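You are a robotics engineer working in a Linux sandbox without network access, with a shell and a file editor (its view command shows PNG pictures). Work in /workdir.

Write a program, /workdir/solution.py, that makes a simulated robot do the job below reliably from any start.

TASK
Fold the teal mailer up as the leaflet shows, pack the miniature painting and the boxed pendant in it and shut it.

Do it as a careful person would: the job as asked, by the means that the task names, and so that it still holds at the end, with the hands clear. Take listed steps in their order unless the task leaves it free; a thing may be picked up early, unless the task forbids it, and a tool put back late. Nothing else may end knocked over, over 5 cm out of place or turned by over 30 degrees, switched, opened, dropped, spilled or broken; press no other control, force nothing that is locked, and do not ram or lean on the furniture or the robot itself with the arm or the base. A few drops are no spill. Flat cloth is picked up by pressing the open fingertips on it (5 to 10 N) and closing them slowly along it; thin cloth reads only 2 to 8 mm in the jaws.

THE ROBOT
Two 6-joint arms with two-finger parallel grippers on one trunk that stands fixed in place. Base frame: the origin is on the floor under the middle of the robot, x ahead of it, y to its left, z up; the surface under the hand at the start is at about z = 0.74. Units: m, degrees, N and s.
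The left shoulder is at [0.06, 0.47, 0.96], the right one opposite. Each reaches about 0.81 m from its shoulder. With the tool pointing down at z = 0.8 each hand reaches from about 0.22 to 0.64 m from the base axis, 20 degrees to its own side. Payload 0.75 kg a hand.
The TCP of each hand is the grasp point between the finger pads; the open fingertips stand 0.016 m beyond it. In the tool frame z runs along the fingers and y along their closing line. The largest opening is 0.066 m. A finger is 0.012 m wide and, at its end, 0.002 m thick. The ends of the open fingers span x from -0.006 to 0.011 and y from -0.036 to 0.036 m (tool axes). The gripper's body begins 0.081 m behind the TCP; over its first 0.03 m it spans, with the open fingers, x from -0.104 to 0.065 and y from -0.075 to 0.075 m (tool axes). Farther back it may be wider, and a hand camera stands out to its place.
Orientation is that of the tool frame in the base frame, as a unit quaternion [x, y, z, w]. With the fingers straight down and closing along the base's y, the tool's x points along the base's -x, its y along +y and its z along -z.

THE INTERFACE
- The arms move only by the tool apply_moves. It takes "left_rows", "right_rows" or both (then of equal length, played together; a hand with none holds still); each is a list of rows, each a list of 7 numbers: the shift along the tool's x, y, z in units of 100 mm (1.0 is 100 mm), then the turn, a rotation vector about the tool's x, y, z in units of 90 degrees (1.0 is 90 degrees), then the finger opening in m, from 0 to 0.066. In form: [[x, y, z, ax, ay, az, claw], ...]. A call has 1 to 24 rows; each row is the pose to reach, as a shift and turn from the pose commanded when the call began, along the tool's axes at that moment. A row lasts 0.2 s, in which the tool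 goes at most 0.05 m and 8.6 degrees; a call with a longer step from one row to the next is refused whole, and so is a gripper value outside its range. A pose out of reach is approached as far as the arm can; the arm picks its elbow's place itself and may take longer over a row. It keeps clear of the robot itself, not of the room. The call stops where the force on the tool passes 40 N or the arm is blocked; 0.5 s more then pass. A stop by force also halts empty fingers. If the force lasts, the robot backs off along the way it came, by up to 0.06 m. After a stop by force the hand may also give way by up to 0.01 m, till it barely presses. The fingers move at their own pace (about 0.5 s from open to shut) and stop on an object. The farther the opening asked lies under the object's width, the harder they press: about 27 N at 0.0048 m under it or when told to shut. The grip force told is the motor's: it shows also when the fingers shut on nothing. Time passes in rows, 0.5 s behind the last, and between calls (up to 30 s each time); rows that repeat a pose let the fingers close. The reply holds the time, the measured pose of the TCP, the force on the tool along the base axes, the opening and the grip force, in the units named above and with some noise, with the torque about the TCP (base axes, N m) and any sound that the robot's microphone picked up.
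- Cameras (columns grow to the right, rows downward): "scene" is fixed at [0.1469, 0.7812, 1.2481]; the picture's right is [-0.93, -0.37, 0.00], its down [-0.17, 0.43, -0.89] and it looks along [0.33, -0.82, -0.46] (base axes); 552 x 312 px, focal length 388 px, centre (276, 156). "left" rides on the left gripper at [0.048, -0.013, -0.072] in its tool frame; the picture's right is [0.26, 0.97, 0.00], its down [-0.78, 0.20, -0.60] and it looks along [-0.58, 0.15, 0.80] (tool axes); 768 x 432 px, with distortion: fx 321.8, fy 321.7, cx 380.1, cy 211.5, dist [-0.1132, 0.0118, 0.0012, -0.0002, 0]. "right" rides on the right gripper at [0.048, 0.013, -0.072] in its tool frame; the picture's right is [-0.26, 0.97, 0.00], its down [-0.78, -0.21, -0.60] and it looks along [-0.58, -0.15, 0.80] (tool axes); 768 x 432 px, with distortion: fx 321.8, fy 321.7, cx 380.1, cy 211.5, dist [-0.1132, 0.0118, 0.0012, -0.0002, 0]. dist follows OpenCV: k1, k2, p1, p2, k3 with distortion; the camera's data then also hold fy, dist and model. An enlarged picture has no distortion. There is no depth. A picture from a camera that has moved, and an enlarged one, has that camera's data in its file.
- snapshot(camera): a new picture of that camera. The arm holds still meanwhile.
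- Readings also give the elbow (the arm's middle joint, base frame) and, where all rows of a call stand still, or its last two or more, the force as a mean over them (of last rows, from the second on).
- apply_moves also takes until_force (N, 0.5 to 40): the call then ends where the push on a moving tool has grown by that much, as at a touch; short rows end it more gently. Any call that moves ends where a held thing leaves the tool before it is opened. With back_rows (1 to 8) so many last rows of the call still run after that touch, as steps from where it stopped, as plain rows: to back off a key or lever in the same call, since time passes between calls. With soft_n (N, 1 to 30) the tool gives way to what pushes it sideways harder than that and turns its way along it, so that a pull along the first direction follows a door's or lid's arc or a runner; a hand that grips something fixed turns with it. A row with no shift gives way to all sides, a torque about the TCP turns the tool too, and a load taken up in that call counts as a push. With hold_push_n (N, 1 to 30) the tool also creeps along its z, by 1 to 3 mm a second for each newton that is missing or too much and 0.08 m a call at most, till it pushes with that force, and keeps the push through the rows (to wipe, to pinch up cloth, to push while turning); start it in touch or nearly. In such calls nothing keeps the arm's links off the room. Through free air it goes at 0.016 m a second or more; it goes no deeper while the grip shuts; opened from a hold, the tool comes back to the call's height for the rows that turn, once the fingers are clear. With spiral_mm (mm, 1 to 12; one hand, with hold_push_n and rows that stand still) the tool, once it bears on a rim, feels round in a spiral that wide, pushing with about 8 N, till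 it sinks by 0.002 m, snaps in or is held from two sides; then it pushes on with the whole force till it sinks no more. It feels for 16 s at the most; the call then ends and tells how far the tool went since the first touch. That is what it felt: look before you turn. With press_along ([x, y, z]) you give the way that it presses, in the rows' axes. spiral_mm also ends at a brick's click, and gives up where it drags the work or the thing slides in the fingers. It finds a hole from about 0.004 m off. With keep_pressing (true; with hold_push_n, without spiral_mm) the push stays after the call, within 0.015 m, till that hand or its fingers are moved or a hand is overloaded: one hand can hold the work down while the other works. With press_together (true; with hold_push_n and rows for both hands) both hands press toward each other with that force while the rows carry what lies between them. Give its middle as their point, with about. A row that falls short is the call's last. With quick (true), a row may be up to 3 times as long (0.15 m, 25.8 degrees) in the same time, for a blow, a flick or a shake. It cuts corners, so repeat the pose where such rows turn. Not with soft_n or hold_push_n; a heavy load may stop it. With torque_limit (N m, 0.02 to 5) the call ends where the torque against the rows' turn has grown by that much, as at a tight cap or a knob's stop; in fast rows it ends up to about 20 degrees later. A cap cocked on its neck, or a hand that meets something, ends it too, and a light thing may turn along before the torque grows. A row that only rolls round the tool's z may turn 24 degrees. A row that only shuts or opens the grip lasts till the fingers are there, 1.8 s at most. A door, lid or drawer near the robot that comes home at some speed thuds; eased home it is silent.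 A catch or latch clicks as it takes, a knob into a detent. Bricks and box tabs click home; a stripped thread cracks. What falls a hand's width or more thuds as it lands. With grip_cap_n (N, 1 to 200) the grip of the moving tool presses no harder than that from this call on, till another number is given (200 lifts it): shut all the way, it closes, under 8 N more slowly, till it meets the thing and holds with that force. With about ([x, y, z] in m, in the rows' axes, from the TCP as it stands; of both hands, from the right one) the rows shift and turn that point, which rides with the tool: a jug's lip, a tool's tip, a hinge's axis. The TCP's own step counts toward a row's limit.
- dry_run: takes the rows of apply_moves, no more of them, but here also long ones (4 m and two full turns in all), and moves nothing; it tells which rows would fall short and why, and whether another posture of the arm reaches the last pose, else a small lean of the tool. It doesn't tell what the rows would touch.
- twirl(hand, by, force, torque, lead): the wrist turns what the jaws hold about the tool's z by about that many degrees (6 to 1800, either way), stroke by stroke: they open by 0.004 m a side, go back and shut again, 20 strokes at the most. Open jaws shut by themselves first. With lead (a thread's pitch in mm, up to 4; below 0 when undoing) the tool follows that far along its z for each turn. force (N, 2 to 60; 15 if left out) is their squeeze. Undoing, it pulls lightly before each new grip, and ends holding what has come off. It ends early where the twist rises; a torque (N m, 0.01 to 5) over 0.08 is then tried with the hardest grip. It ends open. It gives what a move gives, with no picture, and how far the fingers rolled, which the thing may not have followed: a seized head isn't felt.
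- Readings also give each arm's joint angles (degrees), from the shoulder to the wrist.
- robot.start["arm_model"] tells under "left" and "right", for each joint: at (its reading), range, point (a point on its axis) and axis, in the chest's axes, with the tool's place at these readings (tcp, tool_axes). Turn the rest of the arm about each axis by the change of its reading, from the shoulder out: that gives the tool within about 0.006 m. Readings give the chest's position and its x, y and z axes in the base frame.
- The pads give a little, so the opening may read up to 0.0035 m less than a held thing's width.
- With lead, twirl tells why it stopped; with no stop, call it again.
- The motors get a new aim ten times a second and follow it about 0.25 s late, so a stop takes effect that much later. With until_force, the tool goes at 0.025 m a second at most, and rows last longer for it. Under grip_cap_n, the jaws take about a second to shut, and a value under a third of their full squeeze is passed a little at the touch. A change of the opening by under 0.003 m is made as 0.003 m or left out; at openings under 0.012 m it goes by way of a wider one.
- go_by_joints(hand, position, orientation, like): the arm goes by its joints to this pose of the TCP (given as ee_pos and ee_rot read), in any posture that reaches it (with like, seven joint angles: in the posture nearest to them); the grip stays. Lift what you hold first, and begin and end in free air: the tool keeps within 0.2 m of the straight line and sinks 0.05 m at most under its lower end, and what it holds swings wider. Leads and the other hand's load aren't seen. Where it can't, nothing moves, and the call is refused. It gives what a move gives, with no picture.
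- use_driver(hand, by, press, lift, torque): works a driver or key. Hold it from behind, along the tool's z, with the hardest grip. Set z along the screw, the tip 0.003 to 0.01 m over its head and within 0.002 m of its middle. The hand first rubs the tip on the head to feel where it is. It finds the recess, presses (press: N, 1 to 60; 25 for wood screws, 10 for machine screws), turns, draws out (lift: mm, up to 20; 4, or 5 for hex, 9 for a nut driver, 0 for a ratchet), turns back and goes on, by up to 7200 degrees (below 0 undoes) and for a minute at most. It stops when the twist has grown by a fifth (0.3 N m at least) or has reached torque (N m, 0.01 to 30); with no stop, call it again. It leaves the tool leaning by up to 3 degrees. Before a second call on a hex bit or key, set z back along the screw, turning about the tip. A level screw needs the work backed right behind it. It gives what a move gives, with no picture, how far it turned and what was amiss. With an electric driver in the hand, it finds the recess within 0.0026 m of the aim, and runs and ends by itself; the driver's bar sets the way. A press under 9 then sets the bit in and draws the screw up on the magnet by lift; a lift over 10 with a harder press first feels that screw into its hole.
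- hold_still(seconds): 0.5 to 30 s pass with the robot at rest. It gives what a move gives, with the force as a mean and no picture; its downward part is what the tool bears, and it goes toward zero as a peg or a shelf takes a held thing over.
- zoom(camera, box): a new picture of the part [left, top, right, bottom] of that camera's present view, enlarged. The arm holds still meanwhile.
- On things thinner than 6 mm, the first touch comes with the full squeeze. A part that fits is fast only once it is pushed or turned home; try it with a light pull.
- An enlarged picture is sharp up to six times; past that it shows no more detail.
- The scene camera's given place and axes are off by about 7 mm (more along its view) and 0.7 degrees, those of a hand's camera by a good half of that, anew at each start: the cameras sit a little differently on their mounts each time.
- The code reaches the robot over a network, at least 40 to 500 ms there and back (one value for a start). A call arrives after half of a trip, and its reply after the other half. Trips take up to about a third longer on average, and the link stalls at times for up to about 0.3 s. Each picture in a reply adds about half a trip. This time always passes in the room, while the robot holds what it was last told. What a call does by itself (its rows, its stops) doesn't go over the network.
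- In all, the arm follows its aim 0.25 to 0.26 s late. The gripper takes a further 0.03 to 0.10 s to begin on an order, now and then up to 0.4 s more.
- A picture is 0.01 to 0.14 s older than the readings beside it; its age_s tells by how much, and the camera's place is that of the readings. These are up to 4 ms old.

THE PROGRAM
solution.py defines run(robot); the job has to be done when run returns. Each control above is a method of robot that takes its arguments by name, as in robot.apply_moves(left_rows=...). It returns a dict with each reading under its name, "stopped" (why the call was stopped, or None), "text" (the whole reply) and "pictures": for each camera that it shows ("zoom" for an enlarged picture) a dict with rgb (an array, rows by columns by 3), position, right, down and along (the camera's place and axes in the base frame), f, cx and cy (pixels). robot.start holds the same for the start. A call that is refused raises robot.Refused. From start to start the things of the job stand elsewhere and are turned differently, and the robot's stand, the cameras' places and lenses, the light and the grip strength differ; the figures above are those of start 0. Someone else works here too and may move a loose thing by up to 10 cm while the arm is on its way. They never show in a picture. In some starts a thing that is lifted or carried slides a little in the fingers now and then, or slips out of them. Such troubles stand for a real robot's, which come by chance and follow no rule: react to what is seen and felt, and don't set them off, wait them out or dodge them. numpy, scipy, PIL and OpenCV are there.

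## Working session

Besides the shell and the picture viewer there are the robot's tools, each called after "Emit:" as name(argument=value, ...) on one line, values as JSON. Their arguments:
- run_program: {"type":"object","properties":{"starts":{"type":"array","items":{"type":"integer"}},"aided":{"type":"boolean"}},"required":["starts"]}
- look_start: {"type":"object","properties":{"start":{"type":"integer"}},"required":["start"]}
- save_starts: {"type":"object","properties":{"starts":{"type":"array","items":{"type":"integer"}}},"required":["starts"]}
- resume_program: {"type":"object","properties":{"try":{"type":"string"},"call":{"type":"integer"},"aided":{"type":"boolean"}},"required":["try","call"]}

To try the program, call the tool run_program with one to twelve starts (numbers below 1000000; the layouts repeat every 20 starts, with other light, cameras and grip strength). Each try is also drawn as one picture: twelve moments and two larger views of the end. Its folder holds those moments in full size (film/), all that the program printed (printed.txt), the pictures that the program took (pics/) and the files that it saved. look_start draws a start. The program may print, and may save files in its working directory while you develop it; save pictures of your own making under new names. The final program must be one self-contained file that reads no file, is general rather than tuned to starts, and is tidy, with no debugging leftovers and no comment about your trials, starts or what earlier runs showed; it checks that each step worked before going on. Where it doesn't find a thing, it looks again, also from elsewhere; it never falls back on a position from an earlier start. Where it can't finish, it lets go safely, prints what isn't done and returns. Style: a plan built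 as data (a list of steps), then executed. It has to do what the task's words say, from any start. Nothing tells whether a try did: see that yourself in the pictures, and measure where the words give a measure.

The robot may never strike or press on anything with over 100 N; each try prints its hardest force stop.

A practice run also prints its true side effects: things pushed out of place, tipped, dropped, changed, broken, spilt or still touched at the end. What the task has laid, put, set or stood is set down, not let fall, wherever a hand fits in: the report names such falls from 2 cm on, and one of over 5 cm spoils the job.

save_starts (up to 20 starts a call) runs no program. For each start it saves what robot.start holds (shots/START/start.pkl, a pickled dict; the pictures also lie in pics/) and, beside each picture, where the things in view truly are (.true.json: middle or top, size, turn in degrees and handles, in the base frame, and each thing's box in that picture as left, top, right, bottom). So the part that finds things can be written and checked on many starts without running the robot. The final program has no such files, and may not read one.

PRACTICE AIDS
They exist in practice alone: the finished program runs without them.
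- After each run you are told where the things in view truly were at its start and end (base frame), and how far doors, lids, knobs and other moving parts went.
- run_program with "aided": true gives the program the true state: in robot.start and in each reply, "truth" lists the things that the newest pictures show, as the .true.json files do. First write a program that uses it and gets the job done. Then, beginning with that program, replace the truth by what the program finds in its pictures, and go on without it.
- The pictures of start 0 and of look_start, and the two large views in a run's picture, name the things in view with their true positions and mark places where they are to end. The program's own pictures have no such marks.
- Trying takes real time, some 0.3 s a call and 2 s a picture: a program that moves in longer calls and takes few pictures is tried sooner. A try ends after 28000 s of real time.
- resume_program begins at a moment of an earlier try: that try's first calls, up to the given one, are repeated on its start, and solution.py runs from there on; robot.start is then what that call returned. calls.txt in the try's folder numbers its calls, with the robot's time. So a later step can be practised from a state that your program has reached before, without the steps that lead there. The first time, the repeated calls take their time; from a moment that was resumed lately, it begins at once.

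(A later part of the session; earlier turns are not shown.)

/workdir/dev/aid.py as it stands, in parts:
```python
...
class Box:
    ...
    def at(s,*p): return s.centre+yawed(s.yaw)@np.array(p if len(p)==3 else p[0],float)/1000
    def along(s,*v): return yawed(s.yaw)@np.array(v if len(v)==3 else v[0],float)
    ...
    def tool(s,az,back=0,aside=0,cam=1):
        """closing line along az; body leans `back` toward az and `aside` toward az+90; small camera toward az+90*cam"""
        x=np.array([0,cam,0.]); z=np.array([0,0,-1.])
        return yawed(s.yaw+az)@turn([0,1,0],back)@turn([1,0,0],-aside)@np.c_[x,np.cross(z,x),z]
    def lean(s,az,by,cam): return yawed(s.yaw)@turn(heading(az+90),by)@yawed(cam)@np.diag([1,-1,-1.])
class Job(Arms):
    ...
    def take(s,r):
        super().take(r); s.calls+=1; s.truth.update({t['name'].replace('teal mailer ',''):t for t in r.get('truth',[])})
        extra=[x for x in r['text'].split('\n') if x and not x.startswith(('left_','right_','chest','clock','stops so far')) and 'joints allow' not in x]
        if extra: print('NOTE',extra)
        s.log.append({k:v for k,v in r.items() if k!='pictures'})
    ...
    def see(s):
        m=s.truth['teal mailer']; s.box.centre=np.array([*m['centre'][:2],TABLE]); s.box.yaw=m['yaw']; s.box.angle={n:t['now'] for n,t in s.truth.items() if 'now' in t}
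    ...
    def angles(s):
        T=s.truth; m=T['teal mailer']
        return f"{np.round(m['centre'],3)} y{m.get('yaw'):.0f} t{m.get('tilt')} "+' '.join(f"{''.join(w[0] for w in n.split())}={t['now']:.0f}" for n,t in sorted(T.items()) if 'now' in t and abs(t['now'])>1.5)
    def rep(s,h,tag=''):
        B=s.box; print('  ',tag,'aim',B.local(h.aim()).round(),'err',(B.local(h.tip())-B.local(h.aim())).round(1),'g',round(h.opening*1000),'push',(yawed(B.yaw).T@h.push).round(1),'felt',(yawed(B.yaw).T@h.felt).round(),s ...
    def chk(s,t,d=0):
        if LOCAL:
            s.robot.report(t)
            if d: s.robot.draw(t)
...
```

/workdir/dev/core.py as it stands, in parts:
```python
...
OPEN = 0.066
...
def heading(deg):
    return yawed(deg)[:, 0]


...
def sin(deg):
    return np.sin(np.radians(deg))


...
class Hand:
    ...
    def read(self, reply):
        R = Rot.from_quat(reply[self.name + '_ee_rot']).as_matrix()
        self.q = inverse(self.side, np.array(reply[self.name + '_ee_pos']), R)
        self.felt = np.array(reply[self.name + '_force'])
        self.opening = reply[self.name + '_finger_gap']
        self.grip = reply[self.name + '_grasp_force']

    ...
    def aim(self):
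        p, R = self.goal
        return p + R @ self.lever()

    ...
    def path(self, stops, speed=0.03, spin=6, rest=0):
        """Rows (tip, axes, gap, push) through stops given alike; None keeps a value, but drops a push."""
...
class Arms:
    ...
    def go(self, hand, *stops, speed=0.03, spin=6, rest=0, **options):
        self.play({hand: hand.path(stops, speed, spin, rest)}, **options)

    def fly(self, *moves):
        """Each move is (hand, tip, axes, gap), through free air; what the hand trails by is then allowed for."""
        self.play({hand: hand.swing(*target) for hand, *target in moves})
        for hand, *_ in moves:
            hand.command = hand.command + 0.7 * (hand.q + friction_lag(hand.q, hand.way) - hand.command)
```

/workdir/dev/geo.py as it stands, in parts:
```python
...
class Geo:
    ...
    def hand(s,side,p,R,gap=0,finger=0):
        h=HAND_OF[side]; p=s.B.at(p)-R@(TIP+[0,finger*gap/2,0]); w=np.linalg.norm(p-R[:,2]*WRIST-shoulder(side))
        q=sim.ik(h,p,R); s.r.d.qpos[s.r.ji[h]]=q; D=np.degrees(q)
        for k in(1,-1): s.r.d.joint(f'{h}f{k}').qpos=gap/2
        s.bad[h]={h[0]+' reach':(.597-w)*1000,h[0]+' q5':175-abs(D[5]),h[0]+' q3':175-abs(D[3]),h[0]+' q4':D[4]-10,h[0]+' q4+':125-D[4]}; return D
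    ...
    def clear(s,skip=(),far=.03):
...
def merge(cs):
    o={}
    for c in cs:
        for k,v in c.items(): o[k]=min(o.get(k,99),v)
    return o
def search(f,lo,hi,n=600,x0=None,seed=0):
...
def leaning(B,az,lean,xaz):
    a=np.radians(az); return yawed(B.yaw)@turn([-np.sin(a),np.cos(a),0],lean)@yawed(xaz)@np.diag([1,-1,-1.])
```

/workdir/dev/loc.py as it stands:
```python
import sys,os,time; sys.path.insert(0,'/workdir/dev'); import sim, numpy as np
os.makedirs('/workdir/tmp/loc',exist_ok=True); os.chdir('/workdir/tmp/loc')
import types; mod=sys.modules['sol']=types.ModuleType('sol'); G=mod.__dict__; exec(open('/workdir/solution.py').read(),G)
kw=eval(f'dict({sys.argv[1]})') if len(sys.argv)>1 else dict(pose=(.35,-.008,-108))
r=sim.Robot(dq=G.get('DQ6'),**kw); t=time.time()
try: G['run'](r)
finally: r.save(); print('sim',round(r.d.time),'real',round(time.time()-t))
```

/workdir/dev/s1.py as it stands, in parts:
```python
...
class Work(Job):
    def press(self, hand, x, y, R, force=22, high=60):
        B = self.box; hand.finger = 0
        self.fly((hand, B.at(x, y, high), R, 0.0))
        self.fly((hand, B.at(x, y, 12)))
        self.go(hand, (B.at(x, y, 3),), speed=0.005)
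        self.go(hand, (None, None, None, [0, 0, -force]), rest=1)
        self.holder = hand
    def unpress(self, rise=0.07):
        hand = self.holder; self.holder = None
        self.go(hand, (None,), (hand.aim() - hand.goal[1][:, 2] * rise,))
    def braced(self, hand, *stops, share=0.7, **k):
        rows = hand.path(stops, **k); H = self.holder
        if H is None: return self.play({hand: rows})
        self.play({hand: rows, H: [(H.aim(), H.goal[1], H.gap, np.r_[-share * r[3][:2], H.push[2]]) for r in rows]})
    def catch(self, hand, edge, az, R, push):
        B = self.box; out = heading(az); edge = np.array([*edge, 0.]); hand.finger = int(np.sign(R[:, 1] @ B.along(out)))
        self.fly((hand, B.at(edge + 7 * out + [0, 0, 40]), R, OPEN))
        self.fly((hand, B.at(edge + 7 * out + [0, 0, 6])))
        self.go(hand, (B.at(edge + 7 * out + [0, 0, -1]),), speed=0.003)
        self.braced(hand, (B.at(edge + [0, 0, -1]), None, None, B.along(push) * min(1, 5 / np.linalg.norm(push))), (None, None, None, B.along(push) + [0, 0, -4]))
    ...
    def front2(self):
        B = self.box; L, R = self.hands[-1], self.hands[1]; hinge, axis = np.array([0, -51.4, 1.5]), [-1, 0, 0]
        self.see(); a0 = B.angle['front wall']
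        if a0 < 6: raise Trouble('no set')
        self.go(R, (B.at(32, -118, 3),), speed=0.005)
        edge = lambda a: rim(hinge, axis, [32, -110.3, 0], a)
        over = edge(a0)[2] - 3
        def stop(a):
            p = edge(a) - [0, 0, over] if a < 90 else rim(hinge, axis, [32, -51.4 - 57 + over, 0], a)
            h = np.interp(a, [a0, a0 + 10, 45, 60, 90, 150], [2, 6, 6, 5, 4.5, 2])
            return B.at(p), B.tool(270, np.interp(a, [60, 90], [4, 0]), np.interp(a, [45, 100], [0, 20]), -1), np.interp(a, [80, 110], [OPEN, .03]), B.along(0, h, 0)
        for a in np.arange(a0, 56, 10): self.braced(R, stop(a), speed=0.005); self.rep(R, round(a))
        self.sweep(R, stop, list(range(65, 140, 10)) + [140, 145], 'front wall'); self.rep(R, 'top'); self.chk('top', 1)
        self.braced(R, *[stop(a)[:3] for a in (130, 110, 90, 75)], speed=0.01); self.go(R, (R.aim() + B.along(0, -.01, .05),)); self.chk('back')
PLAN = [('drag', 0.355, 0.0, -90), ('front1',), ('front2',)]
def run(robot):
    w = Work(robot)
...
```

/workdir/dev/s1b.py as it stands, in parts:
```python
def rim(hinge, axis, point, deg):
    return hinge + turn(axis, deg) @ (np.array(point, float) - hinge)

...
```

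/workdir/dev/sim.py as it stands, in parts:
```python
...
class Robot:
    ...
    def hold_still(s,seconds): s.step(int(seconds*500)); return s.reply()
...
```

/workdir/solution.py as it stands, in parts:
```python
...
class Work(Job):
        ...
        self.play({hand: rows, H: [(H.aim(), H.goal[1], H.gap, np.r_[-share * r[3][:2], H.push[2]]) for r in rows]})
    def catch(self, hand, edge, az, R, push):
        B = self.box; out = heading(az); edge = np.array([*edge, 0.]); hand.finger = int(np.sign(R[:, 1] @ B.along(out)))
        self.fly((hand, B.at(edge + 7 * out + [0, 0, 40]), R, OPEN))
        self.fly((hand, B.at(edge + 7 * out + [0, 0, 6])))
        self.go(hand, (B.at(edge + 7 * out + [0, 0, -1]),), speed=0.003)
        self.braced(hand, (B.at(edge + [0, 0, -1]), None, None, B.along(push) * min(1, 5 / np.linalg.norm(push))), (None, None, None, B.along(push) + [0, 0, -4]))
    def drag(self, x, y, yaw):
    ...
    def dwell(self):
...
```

View /workdir/runs/031_start6/film.png

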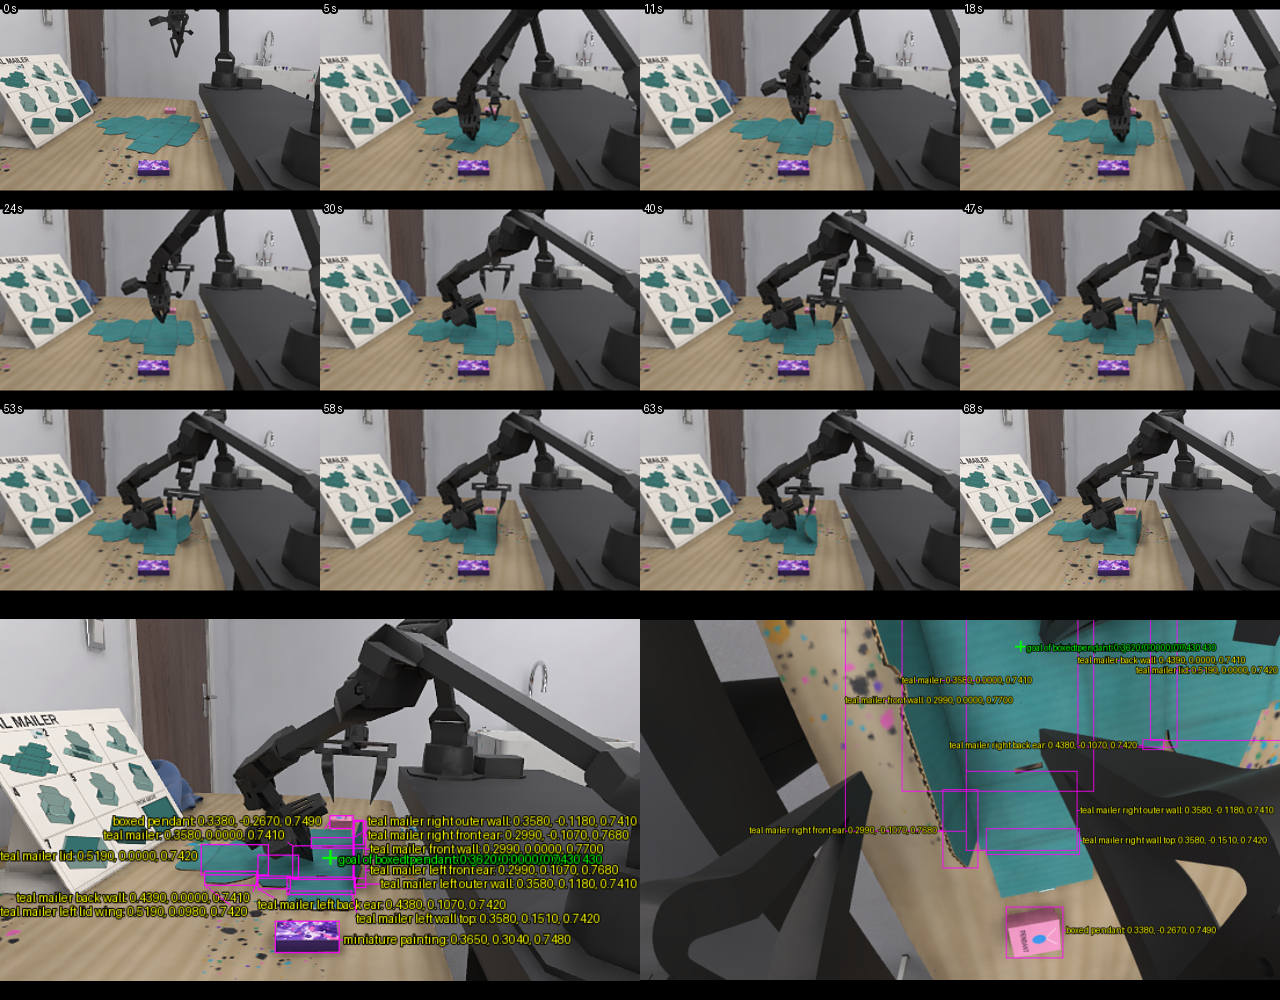

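```bash
cd /workdir && cat runs/031_start6/printed.txt | cut -c1-260; cat tmp/lay.py | head -40; cat tmp/k2.py
```

```text
   drag aim [-121.  -34.    3.] err [-0.9  1.8 -0.6] g 0 push [  0.   0. -12.] felt [1. 5. 5.] [ 0.357 -0.003  0.741] y-96 t0 
   drag aim [103.  39.   3.] err [ 0.4 -1.  -0.9] g 0 push [  0.   0. -12.] felt [ 5. -5. 13.] [ 0.357 -0.003  0.741] y-96 t0 
   drag aim [-120.  -15.    3.] err [-0.7 -1.6 -0.5] g 0 push [  0.   0. -12.] felt [4. 6. 3.] [0.358 0.001 0.741] y-90 t0 
   drag aim [115.  10.   3.] err [ 0.8  2.9 -0.8] g 0 push [  0.   0. -12.] felt [ 2. -3. 11.] [0.358 0.001 0.741] y-90 t0 
== step 1 done, call 10, t 20 [0.358 0.001 0.742] y-90 t0 
   hold aim [-6. 22.  3.] err [1.4 1.3 0.5] g 0 push [  0.   0. -22.] felt [-8. -9. 27.] [0.358 0.    0.741] y-90 t0 
   caught aim [  32. -110.   -1.] err [-0.4 -0.4  0.7] g 66 push [-2.3 12.8 -4. ] felt [ 12. -19.  10.] [0.358 0.    0.741] y-90 t0 
   8 aim [  32. -110.    7.] err [-0.2 -0.3 -2.3] g 66 push [-2.3 12.8  0. ] felt [-7. -9. -7.] [0.358 0.    0.741] y-90 t0 fw=5
   16 aim [  32. -109.   15.] err [-0.2 -1.  -3.8] g 66 push [-2.3 12.8  0. ] felt [ -1. -12.  -8.] [0.358 0.    0.741] y-90 t0 fw=12
   22 aim [  32. -107.   21.] err [-0.2 -0.6 -1.6] g 66 push [-2.2 12.5  0. ] felt [  2. -14.  -6.] [0.358 0.    0.741] y-90 t0 fw=19
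   28 aim [  32. -105.   27.] err [-0.2 -0.6 -2.1] g 66 push [-2.  11.6  0. ] felt [  3. -12.  -6.] [0.358 0.    0.741] y-90 t0 fw=25
== step 2 done, call 24, t 47 [0.358 0.    0.741] y-90 t0 fw=7
   7 aim [  32. -110.    3.] err [-1.4 -0.4 -0.3] g 66 push [0. 2. 0.] felt [ 8. -7.  3.] [0.358 0.    0.741] y-90 t0 fw=7
   17 aim [  32. -108.   13.] err [-1.5 -0.2 -2.2] g 66 push [0. 6. 0.] felt [-5. -6. -6.] [0.358 0.    0.741] y-90 t0 fw=15
   27 aim [  32. -105.   23.] err [-1.3 -0.9 -3.1] g 66 push [0. 6. 0.] felt [-1. -6. -8.] [0.358 0.    0.741] y-90 t0 fw=24
   37 aim [  32. -100.   32.] err [-1.2 -0.4 -1.3] g 66 push [0. 6. 0.] felt [-0. -7. -6.] [0.358 0.    0.741] y-90 t0 fw=36
   47 aim [ 32. -93.  39.] err [-1.3  1.9  0.6] g 66 push [0.  5.9 0. ] felt [-0. -6. -5.] [0.358 0.    0.741] y-90 t0 fw=49
 | 65>68 [ 6.9 -2.5] e[ 3. -0.] | 75>79 [ 6.1 -1.8] e[ 4. -1.] | 85>87 [2.7 2. ] e[ 2. -1.] | 95>97 [0.7 5.8] e[2. 1.] | 105>106 [0.1 5.5] e[1. 1.] | 115>115 [0.6 3.9] e[0. 2.] | 125>124 [-0.2  3.2] e[-1.  2.] | 135>134 [0.3 1.4] e[-0.  2.] | 140>138 [-0.8  2.
   top aim [32. -9. 33.] err [-3.3 -1.9  3.3] g 30 push [ 1.8  0.2 -1.9] felt [ 6. -8. 10.] [0.358 0.    0.741] y-90 t0 fw=141 lfe=-12 rfe=-12
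== step 3 done, call 42, t 68 [0.358 0.    0.741] y-90 t0 fw=74
import sys; sys.path.insert(0,'dev')
from vis import *
ims=[]
for i in range(20):
    s=pickle.load(open(f'shots/{i}/start.pkl','rb')); acc=None
    for c in('left','right','scene'):
        p=s['pictures'][c]; im=rect(p,np.array([0,0,0.74]),-90,s=0.35,box=(-650,50,650,850))
        if acc is None: acc=im
        else:
            m=acc.sum(2)<170; acc[m]=im[m]
    acc=acc.copy()
    for x in range(100,850,100): cv2.line(acc,(0,int((850-x)*.35)),(12,int((850-x)*.35)),(255,0,0),1);cv2.line(acc,(222,int((850-x)*.35)),(232,int((850-x)*.35)),(255,0,0),1)
    cv2.putText(acc,str(i),(5,20),0,0.7,(255,255,0),2); ims.append(acc)
Image.fromarray(np.vstack([np.hstack(ims[k:k+4]) for k in range(0,20,4)])).save('tmp/a.png')
exec(open('tmp/k1.py').read().split("for h in('left'")[0])
for h in('left','right'):
    fs=[f for f in fits if h in f]; L=[st]+[log[i-1] for i,l in enumerate(log) if l['tag']=='snap '+h]
    D=[]
    for f,l in zip(fs,L):
        p=loadpic(f); R,t=fits[f]; q=l[h+'_joint angles']; tcp,Rt,ax,pt=fk(st['arm_model'][h],q)
        Rr=Rot.from_quat(l[h+'_ee_rot']).as_matrix(); pr=np.array(l[h+'_ee_pos'])
        w=Rot.from_matrix(R@camR(p).T).as_rotvec(); d=t-p['position']
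        idx=[0,1,3,4,5,6]
        Jq=np.vstack([np.cross(ax,p['position']-pt).T,ax.T])[:,idx]
        Jm=np.zeros((6,6)); Jm[:3,:3]=Rr; Jm[3:,3:]=Rr
        m=[(pt[3]+pt[1])/2,(pt[3]+pt[5])/2,pt[6]]; ms=[0.8,0.8,0.9]
        tau=[sum(ms[k]*np.cross(m[k]-pt[j],[0,0,-9.8])@ax[j] for k in range(3) if k>=lo) for j,lo in zip(idx,[0,0,1,2,2,2])]
        Jf=np.vstack([np.cross(ax,pr-pt).T,ax.T])[:,idx]
        fr=Jf.T@np.r_[l[h+'_force'],l[h+'_torque']]
        Jb=np.zeros((6,6)); Jb[:3,:3]=np.eye(3); Jb[3:,3:]=np.eye(3); Jb[:3,3:]=np.cross(np.eye(3),p['position']-[0.35,0,.74]).T
        D.append((np.r_[d,w],Jq,Jm,Jq*np.array(tau),Jb,Jq*fr,Rr,pr-p['position'],fr,tau))
    for name,use in (('q',[1]),('q+mount',[1,2]),('q+m+grav',[1,2,3]),('q+m+grav+base',[1,2,3,4]),('q+m+g+fr',[1,2,3,5])):
        W=np.diag([1,1,1,.15,.15,.15])/0.0005
        pri={1:[.04]*6,2:[.003]*3+[.006]*3,3:[.005]*3+[.01]*3,4:[.001]*3+[.003]*3,5:[.003]*3+[.02]*3}
        A=np.vstack([W@np.hstack([d[u] for u in use]) for d in D]); y=np.concatenate([W@d[0] for d in D]); pr_=np.concatenate([pri[u] for u in use])
        x=np.linalg.solve(A.T@A+np.diag(1/pr_**2),A.T@y)
        r=np.array([d[0]-np.hstack([d[u] for u in use])@x for d in D])
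        tip=np.array([ri[:3]+np.cross(ri[3:],d[7]) for ri,d in zip(r,D)])
        print(h,name,'tip rms mm',(tip.std(0)*1000).round(2),'rot',np.degrees(r[:,3:].std(0)).round(2))
        print('    q',np.degrees(x[:6]).round(2),'rest',(x[6:]*1000).round(1))
    print(np.array([d[8] for d in D]).round(2)[:8])
```

```bash
cd /workdir && cat > tmp/g3.py <<'E'
import sys; sys.path.insert(0,'dev'); from geo import *
G=Geo(); B=G.B
H=np.array([0,51.6,1.5])
def lifter(a,x):
    R=B.tool(np.interp(a,[0,70],[70,x[1]]),4 if a<90 else 0,-x[0],1); p=rim(H,[1,0,0],[95,197,0],a)-[0,0,15] if a<90 else rim(H,[1,0,0],[95,182,0],a)
    G.hand(1,p,R,.066,int(np.sign(R[:,1]@B.along(0,1,0))))
def f(x):
    cs=[]; G.hand(-1,[x[0],x[1],3],leaning(B,x[2],x[3],x[4]))
    for a in(40,70,88):
        G.angles(fw=83,bw=a,l=4); lifter(a,[15,80]); cs.append(G.clear(['right finger','right cam|tuck','right rail|tuck']))
    return merge(cs)
print('base holder'); search(f,[-30,-25,150,10,90],[10,10,270,40,300],600)
def f2(x):
    cs=[]; G.hand(-1,[-142,-18,3],leaning(B,168,39,43))
    for a in(20,45,70,90,110,128,144):
        G.angles(fw=83,bw=a,l=4); lifter(a,x); cs.append(G.clear(['right finger&right lid wing','left finger']))
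    return merge(cs)
print('lifter'); search(f2,[0,70],[40,110],100)
E
time python3 tmp/g3.py
```

```text
base holder
4.4 [  7.  -7. 225.  10. 118.] ['left finger-1|front wall 8', 'left cam|lid 11', 'left rail|lid 16', 'left finger1|front wall 17', 'left rail|front wall 26', 'left rail|tuck flap 26']
4.2 [-23.   1. 270.  14.  90.] ['left cam|lid 8', 'left finger1|front wall 11', 'left finger-1|front wall 11', 'left cam|left lid wing 25', 'left rail|front wall 29', 'r q5 37']
3.7 [-19.   8. 270.  23. 168.] ['left rail|lid 9', 'left finger-1|front wall 11', 'left cam|front wall 12', 'left rail|front wall 18', 'left cam|left front ear 19', 'left rail|tuck flap 22']
lifter
6.9 [ 39. 110.] ['right finger-1|lid 12', 'right finger1|lid 15', 'right finger1|right front ear 19', 'right finger-1|back wall 21', 'right finger-1|right back ear 21', 'right finger1|front wall 22']
6.9 [ 37. 110.] ['right finger-1|lid 11', 'right finger1|lid 15', 'right finger1|right front ear 19', 'right finger-1|back wall 21', 'right finger-1|right back ear 21', 'right finger1|front wall 22']
6.5 [ 30. 110.] ['right finger-1|lid 11', 'right finger1|lid 14', 'right finger1|right front ear 20', 'right finger-1|back wall 21', 'right finger-1|right back ear 22', 'right finger1|front wall 22']
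real	0m1.617s
user	0m1.655s
sys	0m0.079s
```

```bash
cd /workdir && python3 - <<'E'
s=open('dev/s1.py').read()
s=s[:s.index("PLAN = ")]
s=s.replace("list(range(65, 140, 10)) + [140, 145], 'front wall');","list(range(65, 140, 10)) + [141, 144], 'front wall'); self.dwell(6);")
s+='''    def dwell(self, t): self.take(self.robot.hold_still(seconds=t))
    def wing_stop(self, a, h):
        B = self.box; hinge, axis = np.array([0, 51.6, 1.5]), [1, 0, 0]
        p = rim(hinge, axis, [97, 196.8, 0], a) - [0, 0, min(15, a * 1.6)] if a < 90 else rim(hinge, axis, [97, 181.8, 0], a)
        return B.at(p), B.tool(np.interp(a, [20, 75], [70, 92]), np.interp(a, [60, 90], [4, 0]), -np.interp(a, [20, 90], [12, 28]), 1), OPEN, B.along(heading(np.interp(a, [20, 70], [248, 262]))) * h
    def back1(self):
        B = self.box; L, R = self.hands[-1], self.hands[1]; hinge, axis = np.array([0, 51.6, 1.5]), [1, 0, 0]
        self.unpress(); self.see()
        self.fly((R, B.at(140, 0, 150)))
        self.press(L, -2, 4, B.lean(215, 20, 135)); self.rep(L, 'hold'); self.chk('hold'); self.see()
        way = heading(247); self.fly((R, B.at(120, 180, 90), B.tool(70, 4, -12, 1), OPEN))
        self.catch(R, (92, 198.6), 70, B.tool(70, 4, -12, 1), 8 * way); self.rep(R, 'caught'); self.chk('catch', 1)
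        for a in (6, 14, 22, 30, 36):
            self.braced(R, (B.at(rim(hinge, axis, [92, 198.6, -1], a)), None, None, B.along(way) * np.interp(a, [20, 40], [8, 5])), speed=0.006); self.rep(R, a)
        self.braced(R, (B.at(rim(hinge, axis, [92, 198.6, -1], 22)),), (B.at(102, 207, 24),), speed=0.008); self.rep(R, 'off'); self.chk('pass 1')
    def back2(self):
        B = self.box; L, R = self.hands[-1], self.hands[1]
        self.see(); a0 = B.angle['back wall'] + .6 * B.angle['lid']
        self.go(R, (self.wing_stop(a0, 0)[0] + B.along(.002, .006, 0),), speed=0.008)
        for a in np.r_[a0, 25:80:10]: self.braced(R, self.wing_stop(a, np.interp(a, [a0, 25, 45, 75], [1.5, 3.5, 2.5, 1.5])), speed=0.008); self.rep(R, round(a))
        self.chk('up', 1)
        self.braced(R, *[self.wing_stop(a, 0) for a in (60, 45, 36)], speed=0.015); self.rep(R, 'off')
    def back3(self):
        B = self.box; L, R = self.hands[-1], self.hands[1]
        self.unpress(0.09); self.see()
        self.fly((L, B.at(-142, -18, 100), B.lean(168, 39, 43)))
        self.press(L, -142, -18, B.lean(168, 39, 43), high=50); self.rep(L, 'hold'); self.chk('hold'); self.see()
        for a in list(range(45, 140, 12)) + [142, 146]: self.braced(R, self.wing_stop(a, np.interp(a, [45, 60, 120, 145], [1, 1.3, 1, .5])), speed=0.012); self.rep(R, round(a))
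        self.dwell(6); self.chk('top', 1)
        self.braced(R, *[self.wing_stop(a, 0) for a in (130, 115, 100, 88, 78)], speed=0.015); self.go(R, (R.aim() + B.along(.05, 0, .04),)); self.chk('back')
PLAN = [('drag', 0.355, 0.0, -90), ('front1',), ('front2',), ('back1',), ('back2',), ('back3',)]
'''+open('dev/s1.py').read().split("('front2',)]\n")[1]
open('dev/s2.py','w').write(s)
E
cat dev/core.py dev/aid.py dev/s2.py > solution.py; SOFT=0.4 python3 dev/loc.py 2>&1 | tail -48 | cut -c1-250
```

```text
   12 aim [  32. -109.    3.] err [0.2 0.6 0.3] g 66 push [0. 2. 0.] felt [ 1. -4.  1.] [ 0.356 -0.001  0.741] y-91 t0 fw=12
   22 aim [  32. -107.   13.] err [0.1 2.3 4. ] g 67 push [-0.  6.  0.] felt [ 2. -7.  0.] [ 0.356 -0.001  0.742] y-91 t0 fw=25
   32 aim [  32. -102.   22.] err [-0.1  3.   3.8] g 67 push [-0.  6.  0.] felt [ 1. -6. -0.] [ 0.356 -0.001  0.742] y-91 t0 fw=35
   42 aim [ 32. -96.  31.] err [-0.2  5.6  5.5] g 66 push [-0.  6.  0.] felt [ 1. -6.  1.] [ 0.356 -0.001  0.741] y-91 t0 fw=48
   52 aim [ 32. -89.  38.] err [-0.4  8.3  5.6] g 66 push [-0.   5.5  0. ] felt [-2. -3.  0.] [ 0.356 -0.001  0.742] y-91 t0 fw=61
 | 65>76 [7.6 3.9] e[11.  5.] | 75>79 [ 4.1 -0.9] e[4. 1.] | 85>87 [ 2.7 -2.7] e[2. 0.] | 95>95 [ 1.3 -1.7] e[0. 1.] | 105>104 [ 1.2 -3.6] e[-1.  1.] | 115>116 [ 2.9 -8.5] e[-1. -2.] | 125>124 [ 0.2 -4.3] e[-3. -1.] | 135>133 [-1.1 -1.7] e[-4.  0.] |
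   top aim [ 32. -14.  31.] err [-2.2 -4.4  1.8] g 31 push [-2.4  2.7 -5.7] felt [ 3. -6.  8.] [ 0.356 -0.001  0.741] y-91 t0 fw=140 lfe=-9 rfe=-10
    top touch ['l:base', 'r:front wall'] near ['left rail|right cam 17'] 
    back touch ['l:base', 'r:front wall'] near ['left rail|right cam 17'] 
== step 3 done, call 38, t 56 [ 0.356 -0.     0.742] y-91 t0 fw=82
   hold aim [-2.  4.  3.] err [ 0.3 -1.   0.5] g -1 push [  0.   0. -22.] felt [-0. -0. 24.] [ 0.357 -0.001  0.741] y-91 t0 fw=82
    hold touch ['l:base'] near ['left rail|left front ear 0', 'left rail|front wall 9'] 
   caught aim [ 92. 199.  -1.] err [-1.9 -0.   3.6] g 67 push [-3.1 -7.4 -4. ] felt [ 2.  9. -0.] [ 0.357 -0.001  0.741] y-92 t0 fw=82
    catch touch ['l:base', 'r:table', 'r:right lid wing'] near ['left rail|left front ear 0', 'left rail|front wall 9'] 
   6 aim [ 92. 198.  14.] err [-1.6 -0.4  4.1] g 67 push [-3.1 -7.4  0. ] felt [3. 7. 0.] [ 0.357 -0.002  0.741] y-92 t0 bw=4 fw=82 l=4
   14 aim [ 92. 195.  35.] err [-1.8 -0.9  4.2] g 67 push [-3.1 -7.4  0. ] felt [3. 6. 0.] [ 0.357 -0.002  0.741] y-92 t0 bw=9 fw=82 l=8 rlw=3
   22 aim [ 92. 189.  54.] err [-2.  -1.6  3.8] g 67 push [-3.  -7.1  0. ] felt [3. 6. 0.] [ 0.357 -0.002  0.741] y-92 t0 bw=15 fw=82 l=12 rlw=4
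   30 aim [ 92. 180.  73.] err [-24.6 -23.4   3. ] g 66 push [-2.5 -6.   0. ] felt [0. 0. 0.] [ 0.357 -0.002  0.741] y-92 t0 bw=4 fw=81
   36 aim [ 92. 172.  86.] err [-20.2 -19.5   3.2] g 66 push [-2.2 -5.2  0. ] felt [0. 0. 0.] [ 0.357 -0.002  0.741] y-92 t0 bw=4 fw=81
   off aim [102. 207.  24.] err [2.9 2.3 0.3] g 66 push [0. 0. 0.] felt [0. 0. 0.] [ 0.357 -0.002  0.741] y-92 t0 bw=4 fw=81
    pass 1 touch ['l:base', 'r:right lid wing'] near ['left rail|front wall 0', 'left rail|left front ear 10'] 
== step 4 done, call 57, t 89 [ 0.357 -0.002  0.741] y-92 t0 bw=4 fw=81
   3 aim [ 97. 197.   3.] err [-2.2  0.6  4.9] g 66 push [-0.6 -1.4  0. ] felt [0. 1. 0.] [ 0.357 -0.002  0.741] y-92 t0 bw=4 fw=81
   25 aim [ 97. 184.  47.] err [-0.6  2.8  6.3] g 66 push [-1.2 -3.3  0. ] felt [0. 4. 0.] [ 0.357 -0.002  0.741] y-92 t0 bw=17 fw=81 l=7 rlw=2
   35 aim [ 97. 171.  69.] err [-9.2 -6.5  4.7] g 66 push [-0.9 -2.9  0. ] felt [0. 0. 0.] [ 0.357 -0.002  0.741] y-92 t0 bw=4 fw=81
   45 aim [ 97. 155.  88.] err [-7.5 -7.3  4.2] g 66 push [-0.6 -2.4  0. ] felt [0. 0. 0.] [ 0.357 -0.002  0.741] y-92 t0 bw=4 fw=81
   55 aim [ 97. 136. 105.] err [-5.6 -5.9  3.7] g 66 push [-0.5 -2.1  0. ] felt [0. 0. 0.] [ 0.357 -0.002  0.741] y-92 t0 bw=4 fw=81
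   65 aim [ 97. 114. 117.] err [-2.8 -3.4  3.2] g 66 push [-0.3 -1.8  0. ] felt [0. 0. 0.] [ 0.357 -0.002  0.741] y-92 t0 bw=4 fw=81
   75 aim [ 97.  91. 126.] err [-1.7 -2.4  2.6] g 66 push [-0.2 -1.5  0. ] felt [0. 0. 0.] [ 0.357 -0.002  0.741] y-92 t0 bw=4 fw=81
    up touch ['l:base', 'r:right lid wing'] near ['left rail|left front ear 0', 'left rail|front wall 9'] 
   off aim [ 97. 170.  71.] err [ 2.3  2.2 -0.2] g 66 push [0. 0. 0.] felt [0. 0. 0.] [ 0.357 -0.002  0.741] y-92 t0 bw=4 fw=81
== step 5 done, call 66, t 100 [ 0.357 -0.002  0.741] y-92 t0 bw=4 fw=81
   hold aim [-142.  -18.    3.] err [0.4 3.5 1.7] g -1 push [  0.   0. -22.] felt [-7. -3. 50.] [ 0.358 -0.003  0.741] y-92 t0 bw=4 fw=82
    hold touch ['l:base', 'l:left outer wall', 'l:left wall top'] near ['left rail|front wall 9', 'left rail|left front ear 10'] 
   45 aim [ 97. 155.  88.] err [1.2 1.3 4.8] g 66 push [-0.3 -1.   0. ] felt [0. 0. 0.] [ 0.358 -0.003  0.741] y-93 t0 bw=4 fw=82
   57 aim [ 97. 132. 107.] err [-1.5 -1.6  3.9] g 66 push [-0.3 -1.2  0. ] felt [0. 0. 0.] [ 0.358 -0.002  0.742] y-93 t0 bw=4 fw=81
   69 aim [ 97. 105. 122.] err [-1.4 -1.8  3. ] g 66 push [-0.2 -1.2  0. ] felt [0. 0. 0.] [ 0.358 -0.002  0.742] y-93 t0 bw=4 fw=82
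   81 aim [ 97.  76. 130.] err [-1.2 -1.5  2.4] g 66 push [-0.2 -1.2  0. ] felt [0. 0. 0.] [ 0.358 -0.002  0.742] y-93 t0 bw=4 fw=82
   93 aim [ 97.  46. 132.] err [-0.9 -1.5  1.5] g 66 push [-0.2 -1.1  0. ] felt [0. 0. 0.] [ 0.358 -0.001  0.742] y-94 t0 bw=4 fw=82
   105 aim [ 97.  19. 128.] err [-0.7 -1.3  1.2] g 66 push [-0.1 -1.1  0. ] felt [0. 0. 0.] [ 0.358 -0.001  0.742] y-94 t0 bw=4 fw=82
   117 aim [ 97.  -6. 118.] err [-0.4 -1.1  1. ] g 66 push [-0.1 -1.   0. ] felt [0. 0. 0.] [ 0.358 -0.001  0.742] y-94 t0 bw=4 fw=82
   129 aim [ 97. -29. 104.] err [-0.1 -0.4  0.9] g 66 push [-0.1 -0.8  0. ] felt [0. 0. 0.] [ 0.357 -0.001  0.742] y-94 t0 bw=4 fw=82
   142 aim [ 97. -50.  83.] err [-0.   0.7  2. ] g 66 push [-0.1 -0.6  0. ] felt [0. 0. 0.] [ 0.357 -0.     0.742] y-95 t0 bw=4 fw=82
   146 aim [ 97. -56.  76.] err [0.  0.9 2. ] g 66 push [-0.1 -0.5  0. ] felt [0. 0. 0.] [ 0.357 -0.     0.742] y-95 t0 bw=4 fw=82
    top touch ['l:left outer wall', 'l:left wall top'] near [] 
    back touch ['l:left outer wall', 'l:left wall top'] near [] 
== step 6 done, call 87, t 140 [ 0.352 -0.     0.741] y-98 t0 bw=4 fw=82
sim 140 real 18
```

```bash
cd /workdir && sed -i 's/for a in(40,70,88):/for a in(40,60,76):/; s/search(f,\[-30,-25,150,10,90\],\[10,10,270,40,300\],600)/search(f,[-20,-25,120,0,60],[15,20,300,40,300],1500)/; s/^print(.lifter.*//' tmp/g3.py && python3 tmp/g3.py
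```

```text
base holder
12.3 [-18.   7. 273.   9. 123.] ['left finger-1|front wall 18', 'left cam|lid 21', 'left rail|lid 23', 'left finger1|front wall 28', 'r q5 39', 'l q4 46']
11.8 [ 12. -22. 199.   0. 180.] ['left rail|lid 18', 'left finger-1|front wall 19', 'left cam|front wall 21', 'left finger1|front wall 28', 'r q5 39', 'l reach 41']
11.5 [  4.  -8. 181.   0. 121.] ['left finger-1|front wall 17', 'left cam|lid 20', 'left rail|lid 22', 'left finger1|front wall 26', 'left cam|back wall 28', 'r q5 39']
```

```bash
cd /workdir && python3 - <<'E'
s=open('dev/s2.py').read()
a=s.index("    def wing_stop"); b=s.index("    def back3")
s=s[:a]+'''    def wing_stop(self, a, h, over=15):
        B = self.box; hinge, axis = np.array([0, 51.6, 1.5]), [1, 0, 0]
        p = rim(hinge, axis, [97, 196.8, 0], a) - [0, 0, over] if a < 90 else rim(hinge, axis, [97, 196.8 - over, 0], a)
        return B.at(p), B.tool(np.interp(a, [10, 70], [70, 90]), np.interp(a, [0, 25, 50, 90], [6, 10, 10, 0]), -np.interp(a, [20, 90], [12, 25]), 1), OPEN, B.along(heading(np.interp(a, [20, 70], [248, 262]))) * h
    def back1(self):
        B = self.box; L, R = self.hands[-1], self.hands[1]; hinge, axis = np.array([0, 51.6, 1.5]), [1, 0, 0]
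        self.unpress(); self.see()
        self.fly((R, B.at(160, 0, 150)))
        self.press(L, -2, -4, B.lean(220, 4, 124), high=80); self.rep(L, 'hold'); self.chk('hold'); self.see()
        way = heading(248); self.fly((R, B.at(150, 170, 90), B.tool(70, 6, -12, 1), OPEN))
        self.catch(R, (95, 197.5), 70, B.tool(70, 6, -12, 1), 9 * way); self.rep(R, 'caught'); self.chk('catch', 1)
        for a in (8, 16, 22, 28):
            self.braced(R, (B.at(rim(hinge, axis, [95, 197.5, -1], a)), None, None, B.along(way) * 9), speed=0.006); self.rep(R, a)
        self.dwell(2); self.rep(R, 'dwell')
        self.braced(R, (B.at(rim(hinge, axis, [95, 197.5, -1], 14)), None, None, B.along(way) * 4), (B.at(100, 206, 25),), speed=0.008); self.rep(R, 'off'); self.chk('pass 1')
    def back2(self):
        B = self.box; L, R = self.hands[-1], self.hands[1]
        self.see(); a0 = B.angle['back wall'] + .6 * B.angle['lid']; over = min(15, 147 * sin(a0))
        self.catch(R, (97, 196.8), 70, B.tool(70, 6, -12, 1), 4 * heading(248), over=False); self.rep(R, 'caught')
        for a in np.r_[15, 25:80:10]: self.braced(R, self.wing_stop(a, np.interp(a, [15, 30, 45, 75], [5, 5, 3, 1.5]), np.interp(a, [45, 65], [over, 15])), speed=0.008); self.rep(R, round(a))
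        self.chk('up', 1)
        self.braced(R, *[self.wing_stop(a, 0) for a in (60, 45, 33)], speed=0.015); self.rep(R, 'off')
'''+s[b:]
s=s.replace("def catch(self, hand, edge, az, R, push):","def catch(self, hand, edge, az, R, push, over=True):").replace("        self.fly((hand, B.at(edge + 7 * out + [0, 0, 40]), R, OPEN))","        if over: self.fly((hand, B.at(edge + 7 * out + [0, 0, 40]), R, OPEN))")
s=s.replace("self.go(hand, (B.at(edge + 7 * out + [0, 0, -1]),), speed=0.003)","self.go(hand, (B.at(edge + 7 * out + [0, 0, -1]), None, None, [0, 0, -3]), speed=0.003)")
s=s.replace("B.along(push) * min(1, 5 / np.linalg.norm(push)))","B.along(push) * min(1, 5 / np.linalg.norm(push)) + [0, 0, -3])")
open('dev/s2.py','w').write(s)
E
cat dev/core.py dev/aid.py dev/s2.py > solution.py; SOFT=0.4 python3 dev/loc.py 2>&1 | tail -42 | cut -c1-200
```

```text
    top touch ['l:base', 'r:front wall'] near ['left rail|right cam 18'] 
    back touch ['l:base', 'r:front wall'] near ['left rail|right cam 18'] 
== step 3 done, call 38, t 57 [ 0.356 -0.001  0.742] y-91 t0 fw=82
   hold aim [-2. -4.  3.] err [ 1.  -1.1 -0.2] g -1 push [  0.   0. -22.] felt [ 1.  1. 23.] [ 0.356 -0.002  0.741] y-91 t0 fw=82
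    hold touch ['l:base'] near [] 
   caught aim [ 95. 198.  -1.] err [-1.5 -0.   2.5] g 67 push [-3.4 -8.3 -4. ] felt [3. 9. 2.] [ 0.356 -0.002  0.741] y-91 t0 fw=82
    catch touch ['l:base', 'r:table', 'r:right lid wing'] near [] 
   8 aim [ 95. 196.  19.] err [-1.1 -0.5  3.9] g 67 push [-3.4 -8.3  0. ] felt [3. 7. 0.] [ 0.356 -0.002  0.741] y-91 t0 bw=5 fw=82 l=5 rlw=2
   16 aim [ 95. 193.  39.] err [-1.4 -1.   4.1] g 67 push [-3.4 -8.3  0. ] felt [3. 7. 0.] [ 0.357 -0.002  0.741] y-91 t0 bw=11 fw=82 l=10 rlw=4
   22 aim [ 95. 188.  54.] err [-1.7 -1.6  4. ] g 67 push [-3.4 -8.3  0. ] felt [4. 7. 1.] [ 0.357 -0.002  0.741] y-91 t0 bw=15 fw=82 l=13 rlw=6
   28 aim [ 95. 182.  68.] err [-2.  -2.1  4.7] g 67 push [-3.4 -8.3  0. ] felt [4. 6. 1.] [ 0.357 -0.002  0.741] y-91 t0 bw=22 fw=82 l=12 rlw=6
   dwell aim [ 95. 182.  68.] err [-2.3 -2.2  5.3] g 67 push [-3.4 -8.3  0. ] felt [3. 7. 1.] [ 0.357 -0.002  0.741] y-91 t0 bw=22 fw=82 l=12 rlw=6
   off aim [100. 206.  25.] err [2.9 2.4 0.4] g 66 push [0. 0. 0.] felt [0. 0. 0.] [ 0.357 -0.002  0.741] y-91 t0 bw=3 fw=82
    pass 1 touch ['l:base', 'r:right lid wing'] near [] 
== step 4 done, call 56, t 87 [ 0.357 -0.002  0.741] y-91 t0 bw=3 fw=82
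   caught aim [ 97. 197.  -1.] err [-2.3 -0.3  2.5] g 66 push [-1.5 -3.7 -4. ] felt [1. 5. 2.] [ 0.357 -0.002  0.741] y-91 t0 bw=3 fw=82
   15 aim [ 97. 192.  31.] err [-1.4 -1.2  3.3] g 66 push [-1.9 -4.6  0. ] felt [ 2.  3. -0.] [ 0.357 -0.002  0.741] y-91 t0 bw=12 fw=82 l=5
   25 aim [ 97. 184.  55.] err [-1.9 -1.4  3.6] g 66 push [-1.8 -4.7  0. ] felt [ 2.  4. -0.] [ 0.357 -0.002  0.741] y-91 t0 bw=20 fw=82 l=10 rlw=2
   35 aim [ 97. 171.  77.] err [-1.9 -1.6  3.8] g 66 push [-1.3 -4.1  0. ] felt [ 1.  3. -0.] [ 0.357 -0.002  0.741] y-91 t0 bw=29 fw=82 l=10 rlw=2
   45 aim [ 97. 155.  96.] err [-2.  -1.9  4.3] g 66 push [-0.8 -2.9  0. ] felt [ 1.  2. -0.] [ 0.357 -0.002  0.741] y-91 t0 bw=40 fw=82 l=8 rlw=2
   55 aim [ 97. 136. 109.] err [-2.  -0.5  6.3] g 66 push [-0.5 -2.4  0. ] felt [0. 2. 1.] [ 0.357 -0.002  0.741] y-91 t0 bw=50 fw=82 l=8 rlw=2
   65 aim [ 97. 114. 117.] err [-1.7 -0.8  5.1] g 66 push [-0.3 -2.   0. ] felt [0. 2. 1.] [ 0.357 -0.002  0.741] y-91 t0 bw=61 fw=82 l=7 rlw=2
   75 aim [ 97.  91. 126.] err [-2.  -1.2  4.1] g 66 push [-0.2 -1.5  0. ] felt [-0.  1.  1.] [ 0.357 -0.002  0.741] y-91 t0 bw=72 fw=82 l=6
    up touch ['l:base', 'r:table', 'r:right lid wing'] near [] 
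   off aim [ 97. 174.  64.] err [-0.2 -0.1  0.4] g 66 push [0. 0. 0.] felt [0. 0. 0.] [ 0.357 -0.002  0.741] y-91 t0 bw=32 fw=82
== step 5 done, call 67, t 100 [ 0.357 -0.002  0.741] y-91 t0 bw=32 fw=82
   hold aim [-142.  -18.    3.] err [0.4 3.7 1.8] g -1 push [  0.   0. -22.] felt [-0.  0.  5.] [ 0.357 -0.003  0.742] y-92 t0 bw=33 fw=82 lwt=2
    hold touch ['l:base', 'r:right lid wing', 'l:left outer wall', 'l:left wall top'] near [] 
   45 aim [ 97. 155.  88.] err [-1.1  0.1  5.5] g 66 push [-0.3 -1.   0. ] felt [1. 2. 1.] [ 0.354 -0.003  0.741] y-93 t0 bw=42 fw=82
   57 aim [ 97. 132. 107.] err [-2.1 -1.6  4.8] g 66 push [-0.3 -1.2  0. ] felt [1. 1. 0.] [ 0.348 -0.002  0.742] y-95 t0 bw=51 fw=81 l=2
   69 aim [ 97. 105. 122.] err [-1.1 -0.9  3.8] g 66 push [-0.2 -1.2  0. ] felt [1. 1. 0.] [ 0.342 -0.002  0.742] y-98 t0 bw=58 fw=81 l=3
   81 aim [ 97.  76. 130.] err [-1.1 -0.7  3.2] g 66 push [-0.2 -1.2  0. ] felt [0. 1. 0.] [ 0.335 -0.001  0.742] y-100 t0 bw=65 fw=81 l=4
   93 aim [ 97.  46. 132.] err [-1.1 -0.7  2.4] g 66 push [-0.2 -1.1  0. ] felt [ 0.  1. -1.] [ 0.326 -0.001  0.742] y-103 t0 bw=71 fw=81 l=5
   105 aim [ 97.  19. 128.] err [-0.8 -0.8  1.8] g 66 push [-0.1 -1.1  0. ] felt [1. 1. 0.] [ 0.32  -0.     0.742] y-106 t0 bw=78 fw=81 l=5
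   117 aim [ 97.  -6. 118.] err [-0.5 -0.7  1.3] g 66 push [-0.1 -1.   0. ] felt [1. 1. 0.] [0.311 0.002 0.742] y-109 t0 bw=82 fw=81 l=4
   129 aim [ 97. -29. 104.] err [-0.1 -0.   1.3] g 66 push [-0.1 -0.8  0. ] felt [ 0.  1. -1.] [0.298 0.006 0.742] y-114 t0 bw=82 fw=81 l=4
   142 aim [ 97. -50.  83.] err [0.5 2.  2.2] g 66 push [-0.1 -0.6  0. ] felt [1. 1. 0.] [0.294 0.007 0.742] y-116 t0 bw=88 fw=81 l=2
   146 aim [ 97. -56.  76.] err [0.6 2.5 2.3] g 66 push [-0.1 -0.5  0. ] felt [1. 1. 0.] [0.294 0.007 0.742] y-116 t0 bw=91 fw=81 l=2
    top touch ['r:right lid wing', 'l:left outer wall', 'l:left wall top', 'r:lid'] near ['right cam|lid 0', 'right cam|tuck flap 0', 'right cam|right lid wing 15'] 
    back touch ['r:right lid wing', 'l:left outer wall', 'l:left wall top', 'r:lid', 'r:tuck flap'] near ['right cam|right lid wing 0', 'right cam|tuck flap 0', 'right cam|lid 12'] 
== step 6 done, call 88, t 141 [0.295 0.007 0.742] y-115 t0 bw=45 fw=82
sim 141 real 19
```

```bash
cd /workdir && sed -i 's/-142, -18/-122, -12/g' dev/s2.py && cat dev/core.py dev/aid.py dev/s2.py > solution.py; SOFT=0.4 python3 dev/loc.py 2>&1 | tail -16 | cut -c1-200
```

```text
   hold aim [-122.  -12.    3.] err [0.5 1.7 2.4] g -1 push [  0.   0. -22.] felt [-3. -2. 27.] [ 0.358 -0.003  0.742] y-91 t0 bw=33 fw=81
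    hold touch ['l:base', 'r:right lid wing', 'l:left outer wall'] near [] 
   45 aim [ 97. 155.  88.] err [-1.   0.   5.2] g 66 push [-0.3 -1.   0. ] felt [0. 1. 0.] [ 0.358 -0.003  0.742] y-91 t0 bw=44 fw=81
   57 aim [ 97. 132. 107.] err [-2.  -1.6  4.7] g 66 push [-0.3 -1.2  0. ] felt [ 0.  1. -0.] [ 0.358 -0.003  0.742] y-91 t0 bw=56 fw=81 l=3
   69 aim [ 97. 105. 122.] err [-1.9 -1.7  3.7] g 66 push [-0.2 -1.2  0. ] felt [ 0.  1. -0.] [ 0.358 -0.003  0.742] y-91 t0 bw=67 fw=81 l=4
   81 aim [ 97.  76. 130.] err [-1.6 -1.4  2.9] g 66 push [-0.2 -1.2  0. ] felt [1. 1. 0.] [ 0.357 -0.004  0.742] y-92 t0 bw=78 fw=81 l=5
   93 aim [ 97.  46. 132.] err [-1.5 -1.3  2.2] g 66 push [-0.2 -1.1  0. ] felt [ 0.  1. -0.] [ 0.357 -0.004  0.742] y-92 t0 bw=91 fw=81 l=4
   105 aim [ 97.  19. 128.] err [-1.4 -1.3  2. ] g 66 push [-0.1 -1.1  0. ] felt [-0.  1.  1.] [ 0.357 -0.004  0.742] y-92 t0 bw=103 fw=81 l=4 rlw=2
   117 aim [ 97.  -6. 118.] err [-1.7 -1.5  2.1] g 66 push [-0.1 -1.   0. ] felt [0. 1. 1.] [ 0.357 -0.004  0.742] y-92 t0 bw=115 fw=81 l=4 rlw=2
   129 aim [ 97. -29. 104.] err [-1.6 -0.6  2.5] g 66 push [-0.1 -0.8  0. ] felt [1. 1. 1.] [ 0.357 -0.004  0.742] y-92 t0 bw=125 fw=81 l=5 rlw=3
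   142 aim [ 97. -50.  83.] err [-1.3  1.6  4.1] g 66 push [-0.1 -0.6  0. ] felt [2. 2. 2.] [ 0.354 -0.004  0.741] y-93 t0 bw=132 fw=81 lbe=-5 l=10 rbe=-5 rlw=6
   146 aim [ 97. -56.  76.] err [-1.1  2.4  4.4] g 66 push [-0.1 -0.5  0. ] felt [2. 2. 2.] [ 0.353 -0.004  0.741] y-93 t0 bw=134 fw=81 lbe=-7 l=12 rbe=-7 rlw=8
    top touch ['l:left outer wall', 'r:right lid wing'] near ['left cam|left lid wing 11', 'left rail|left lid wing 14'] 
    back touch ['r:right lid wing', 'l:left outer wall'] near ['left cam|left lid wing 14', 'left rail|left lid wing 14'] 
== step 6 done, call 88, t 141 [ 0.349 -0.005  0.742] y-95 t0 bw=75 fw=81
sim 141 real 18
```

```bash
cd /workdir && sed -i 's/list(range(45, 140, 12)) + \[142, 146\]/list(range(45, 140, 14)) + [138, 144, 150]/' dev/s2.py && cat dev/core.py dev/aid.py dev/s2.py > solution.py; cp runs/031_start6/state2.pkl state.pkl
```

```text
(no output)
```

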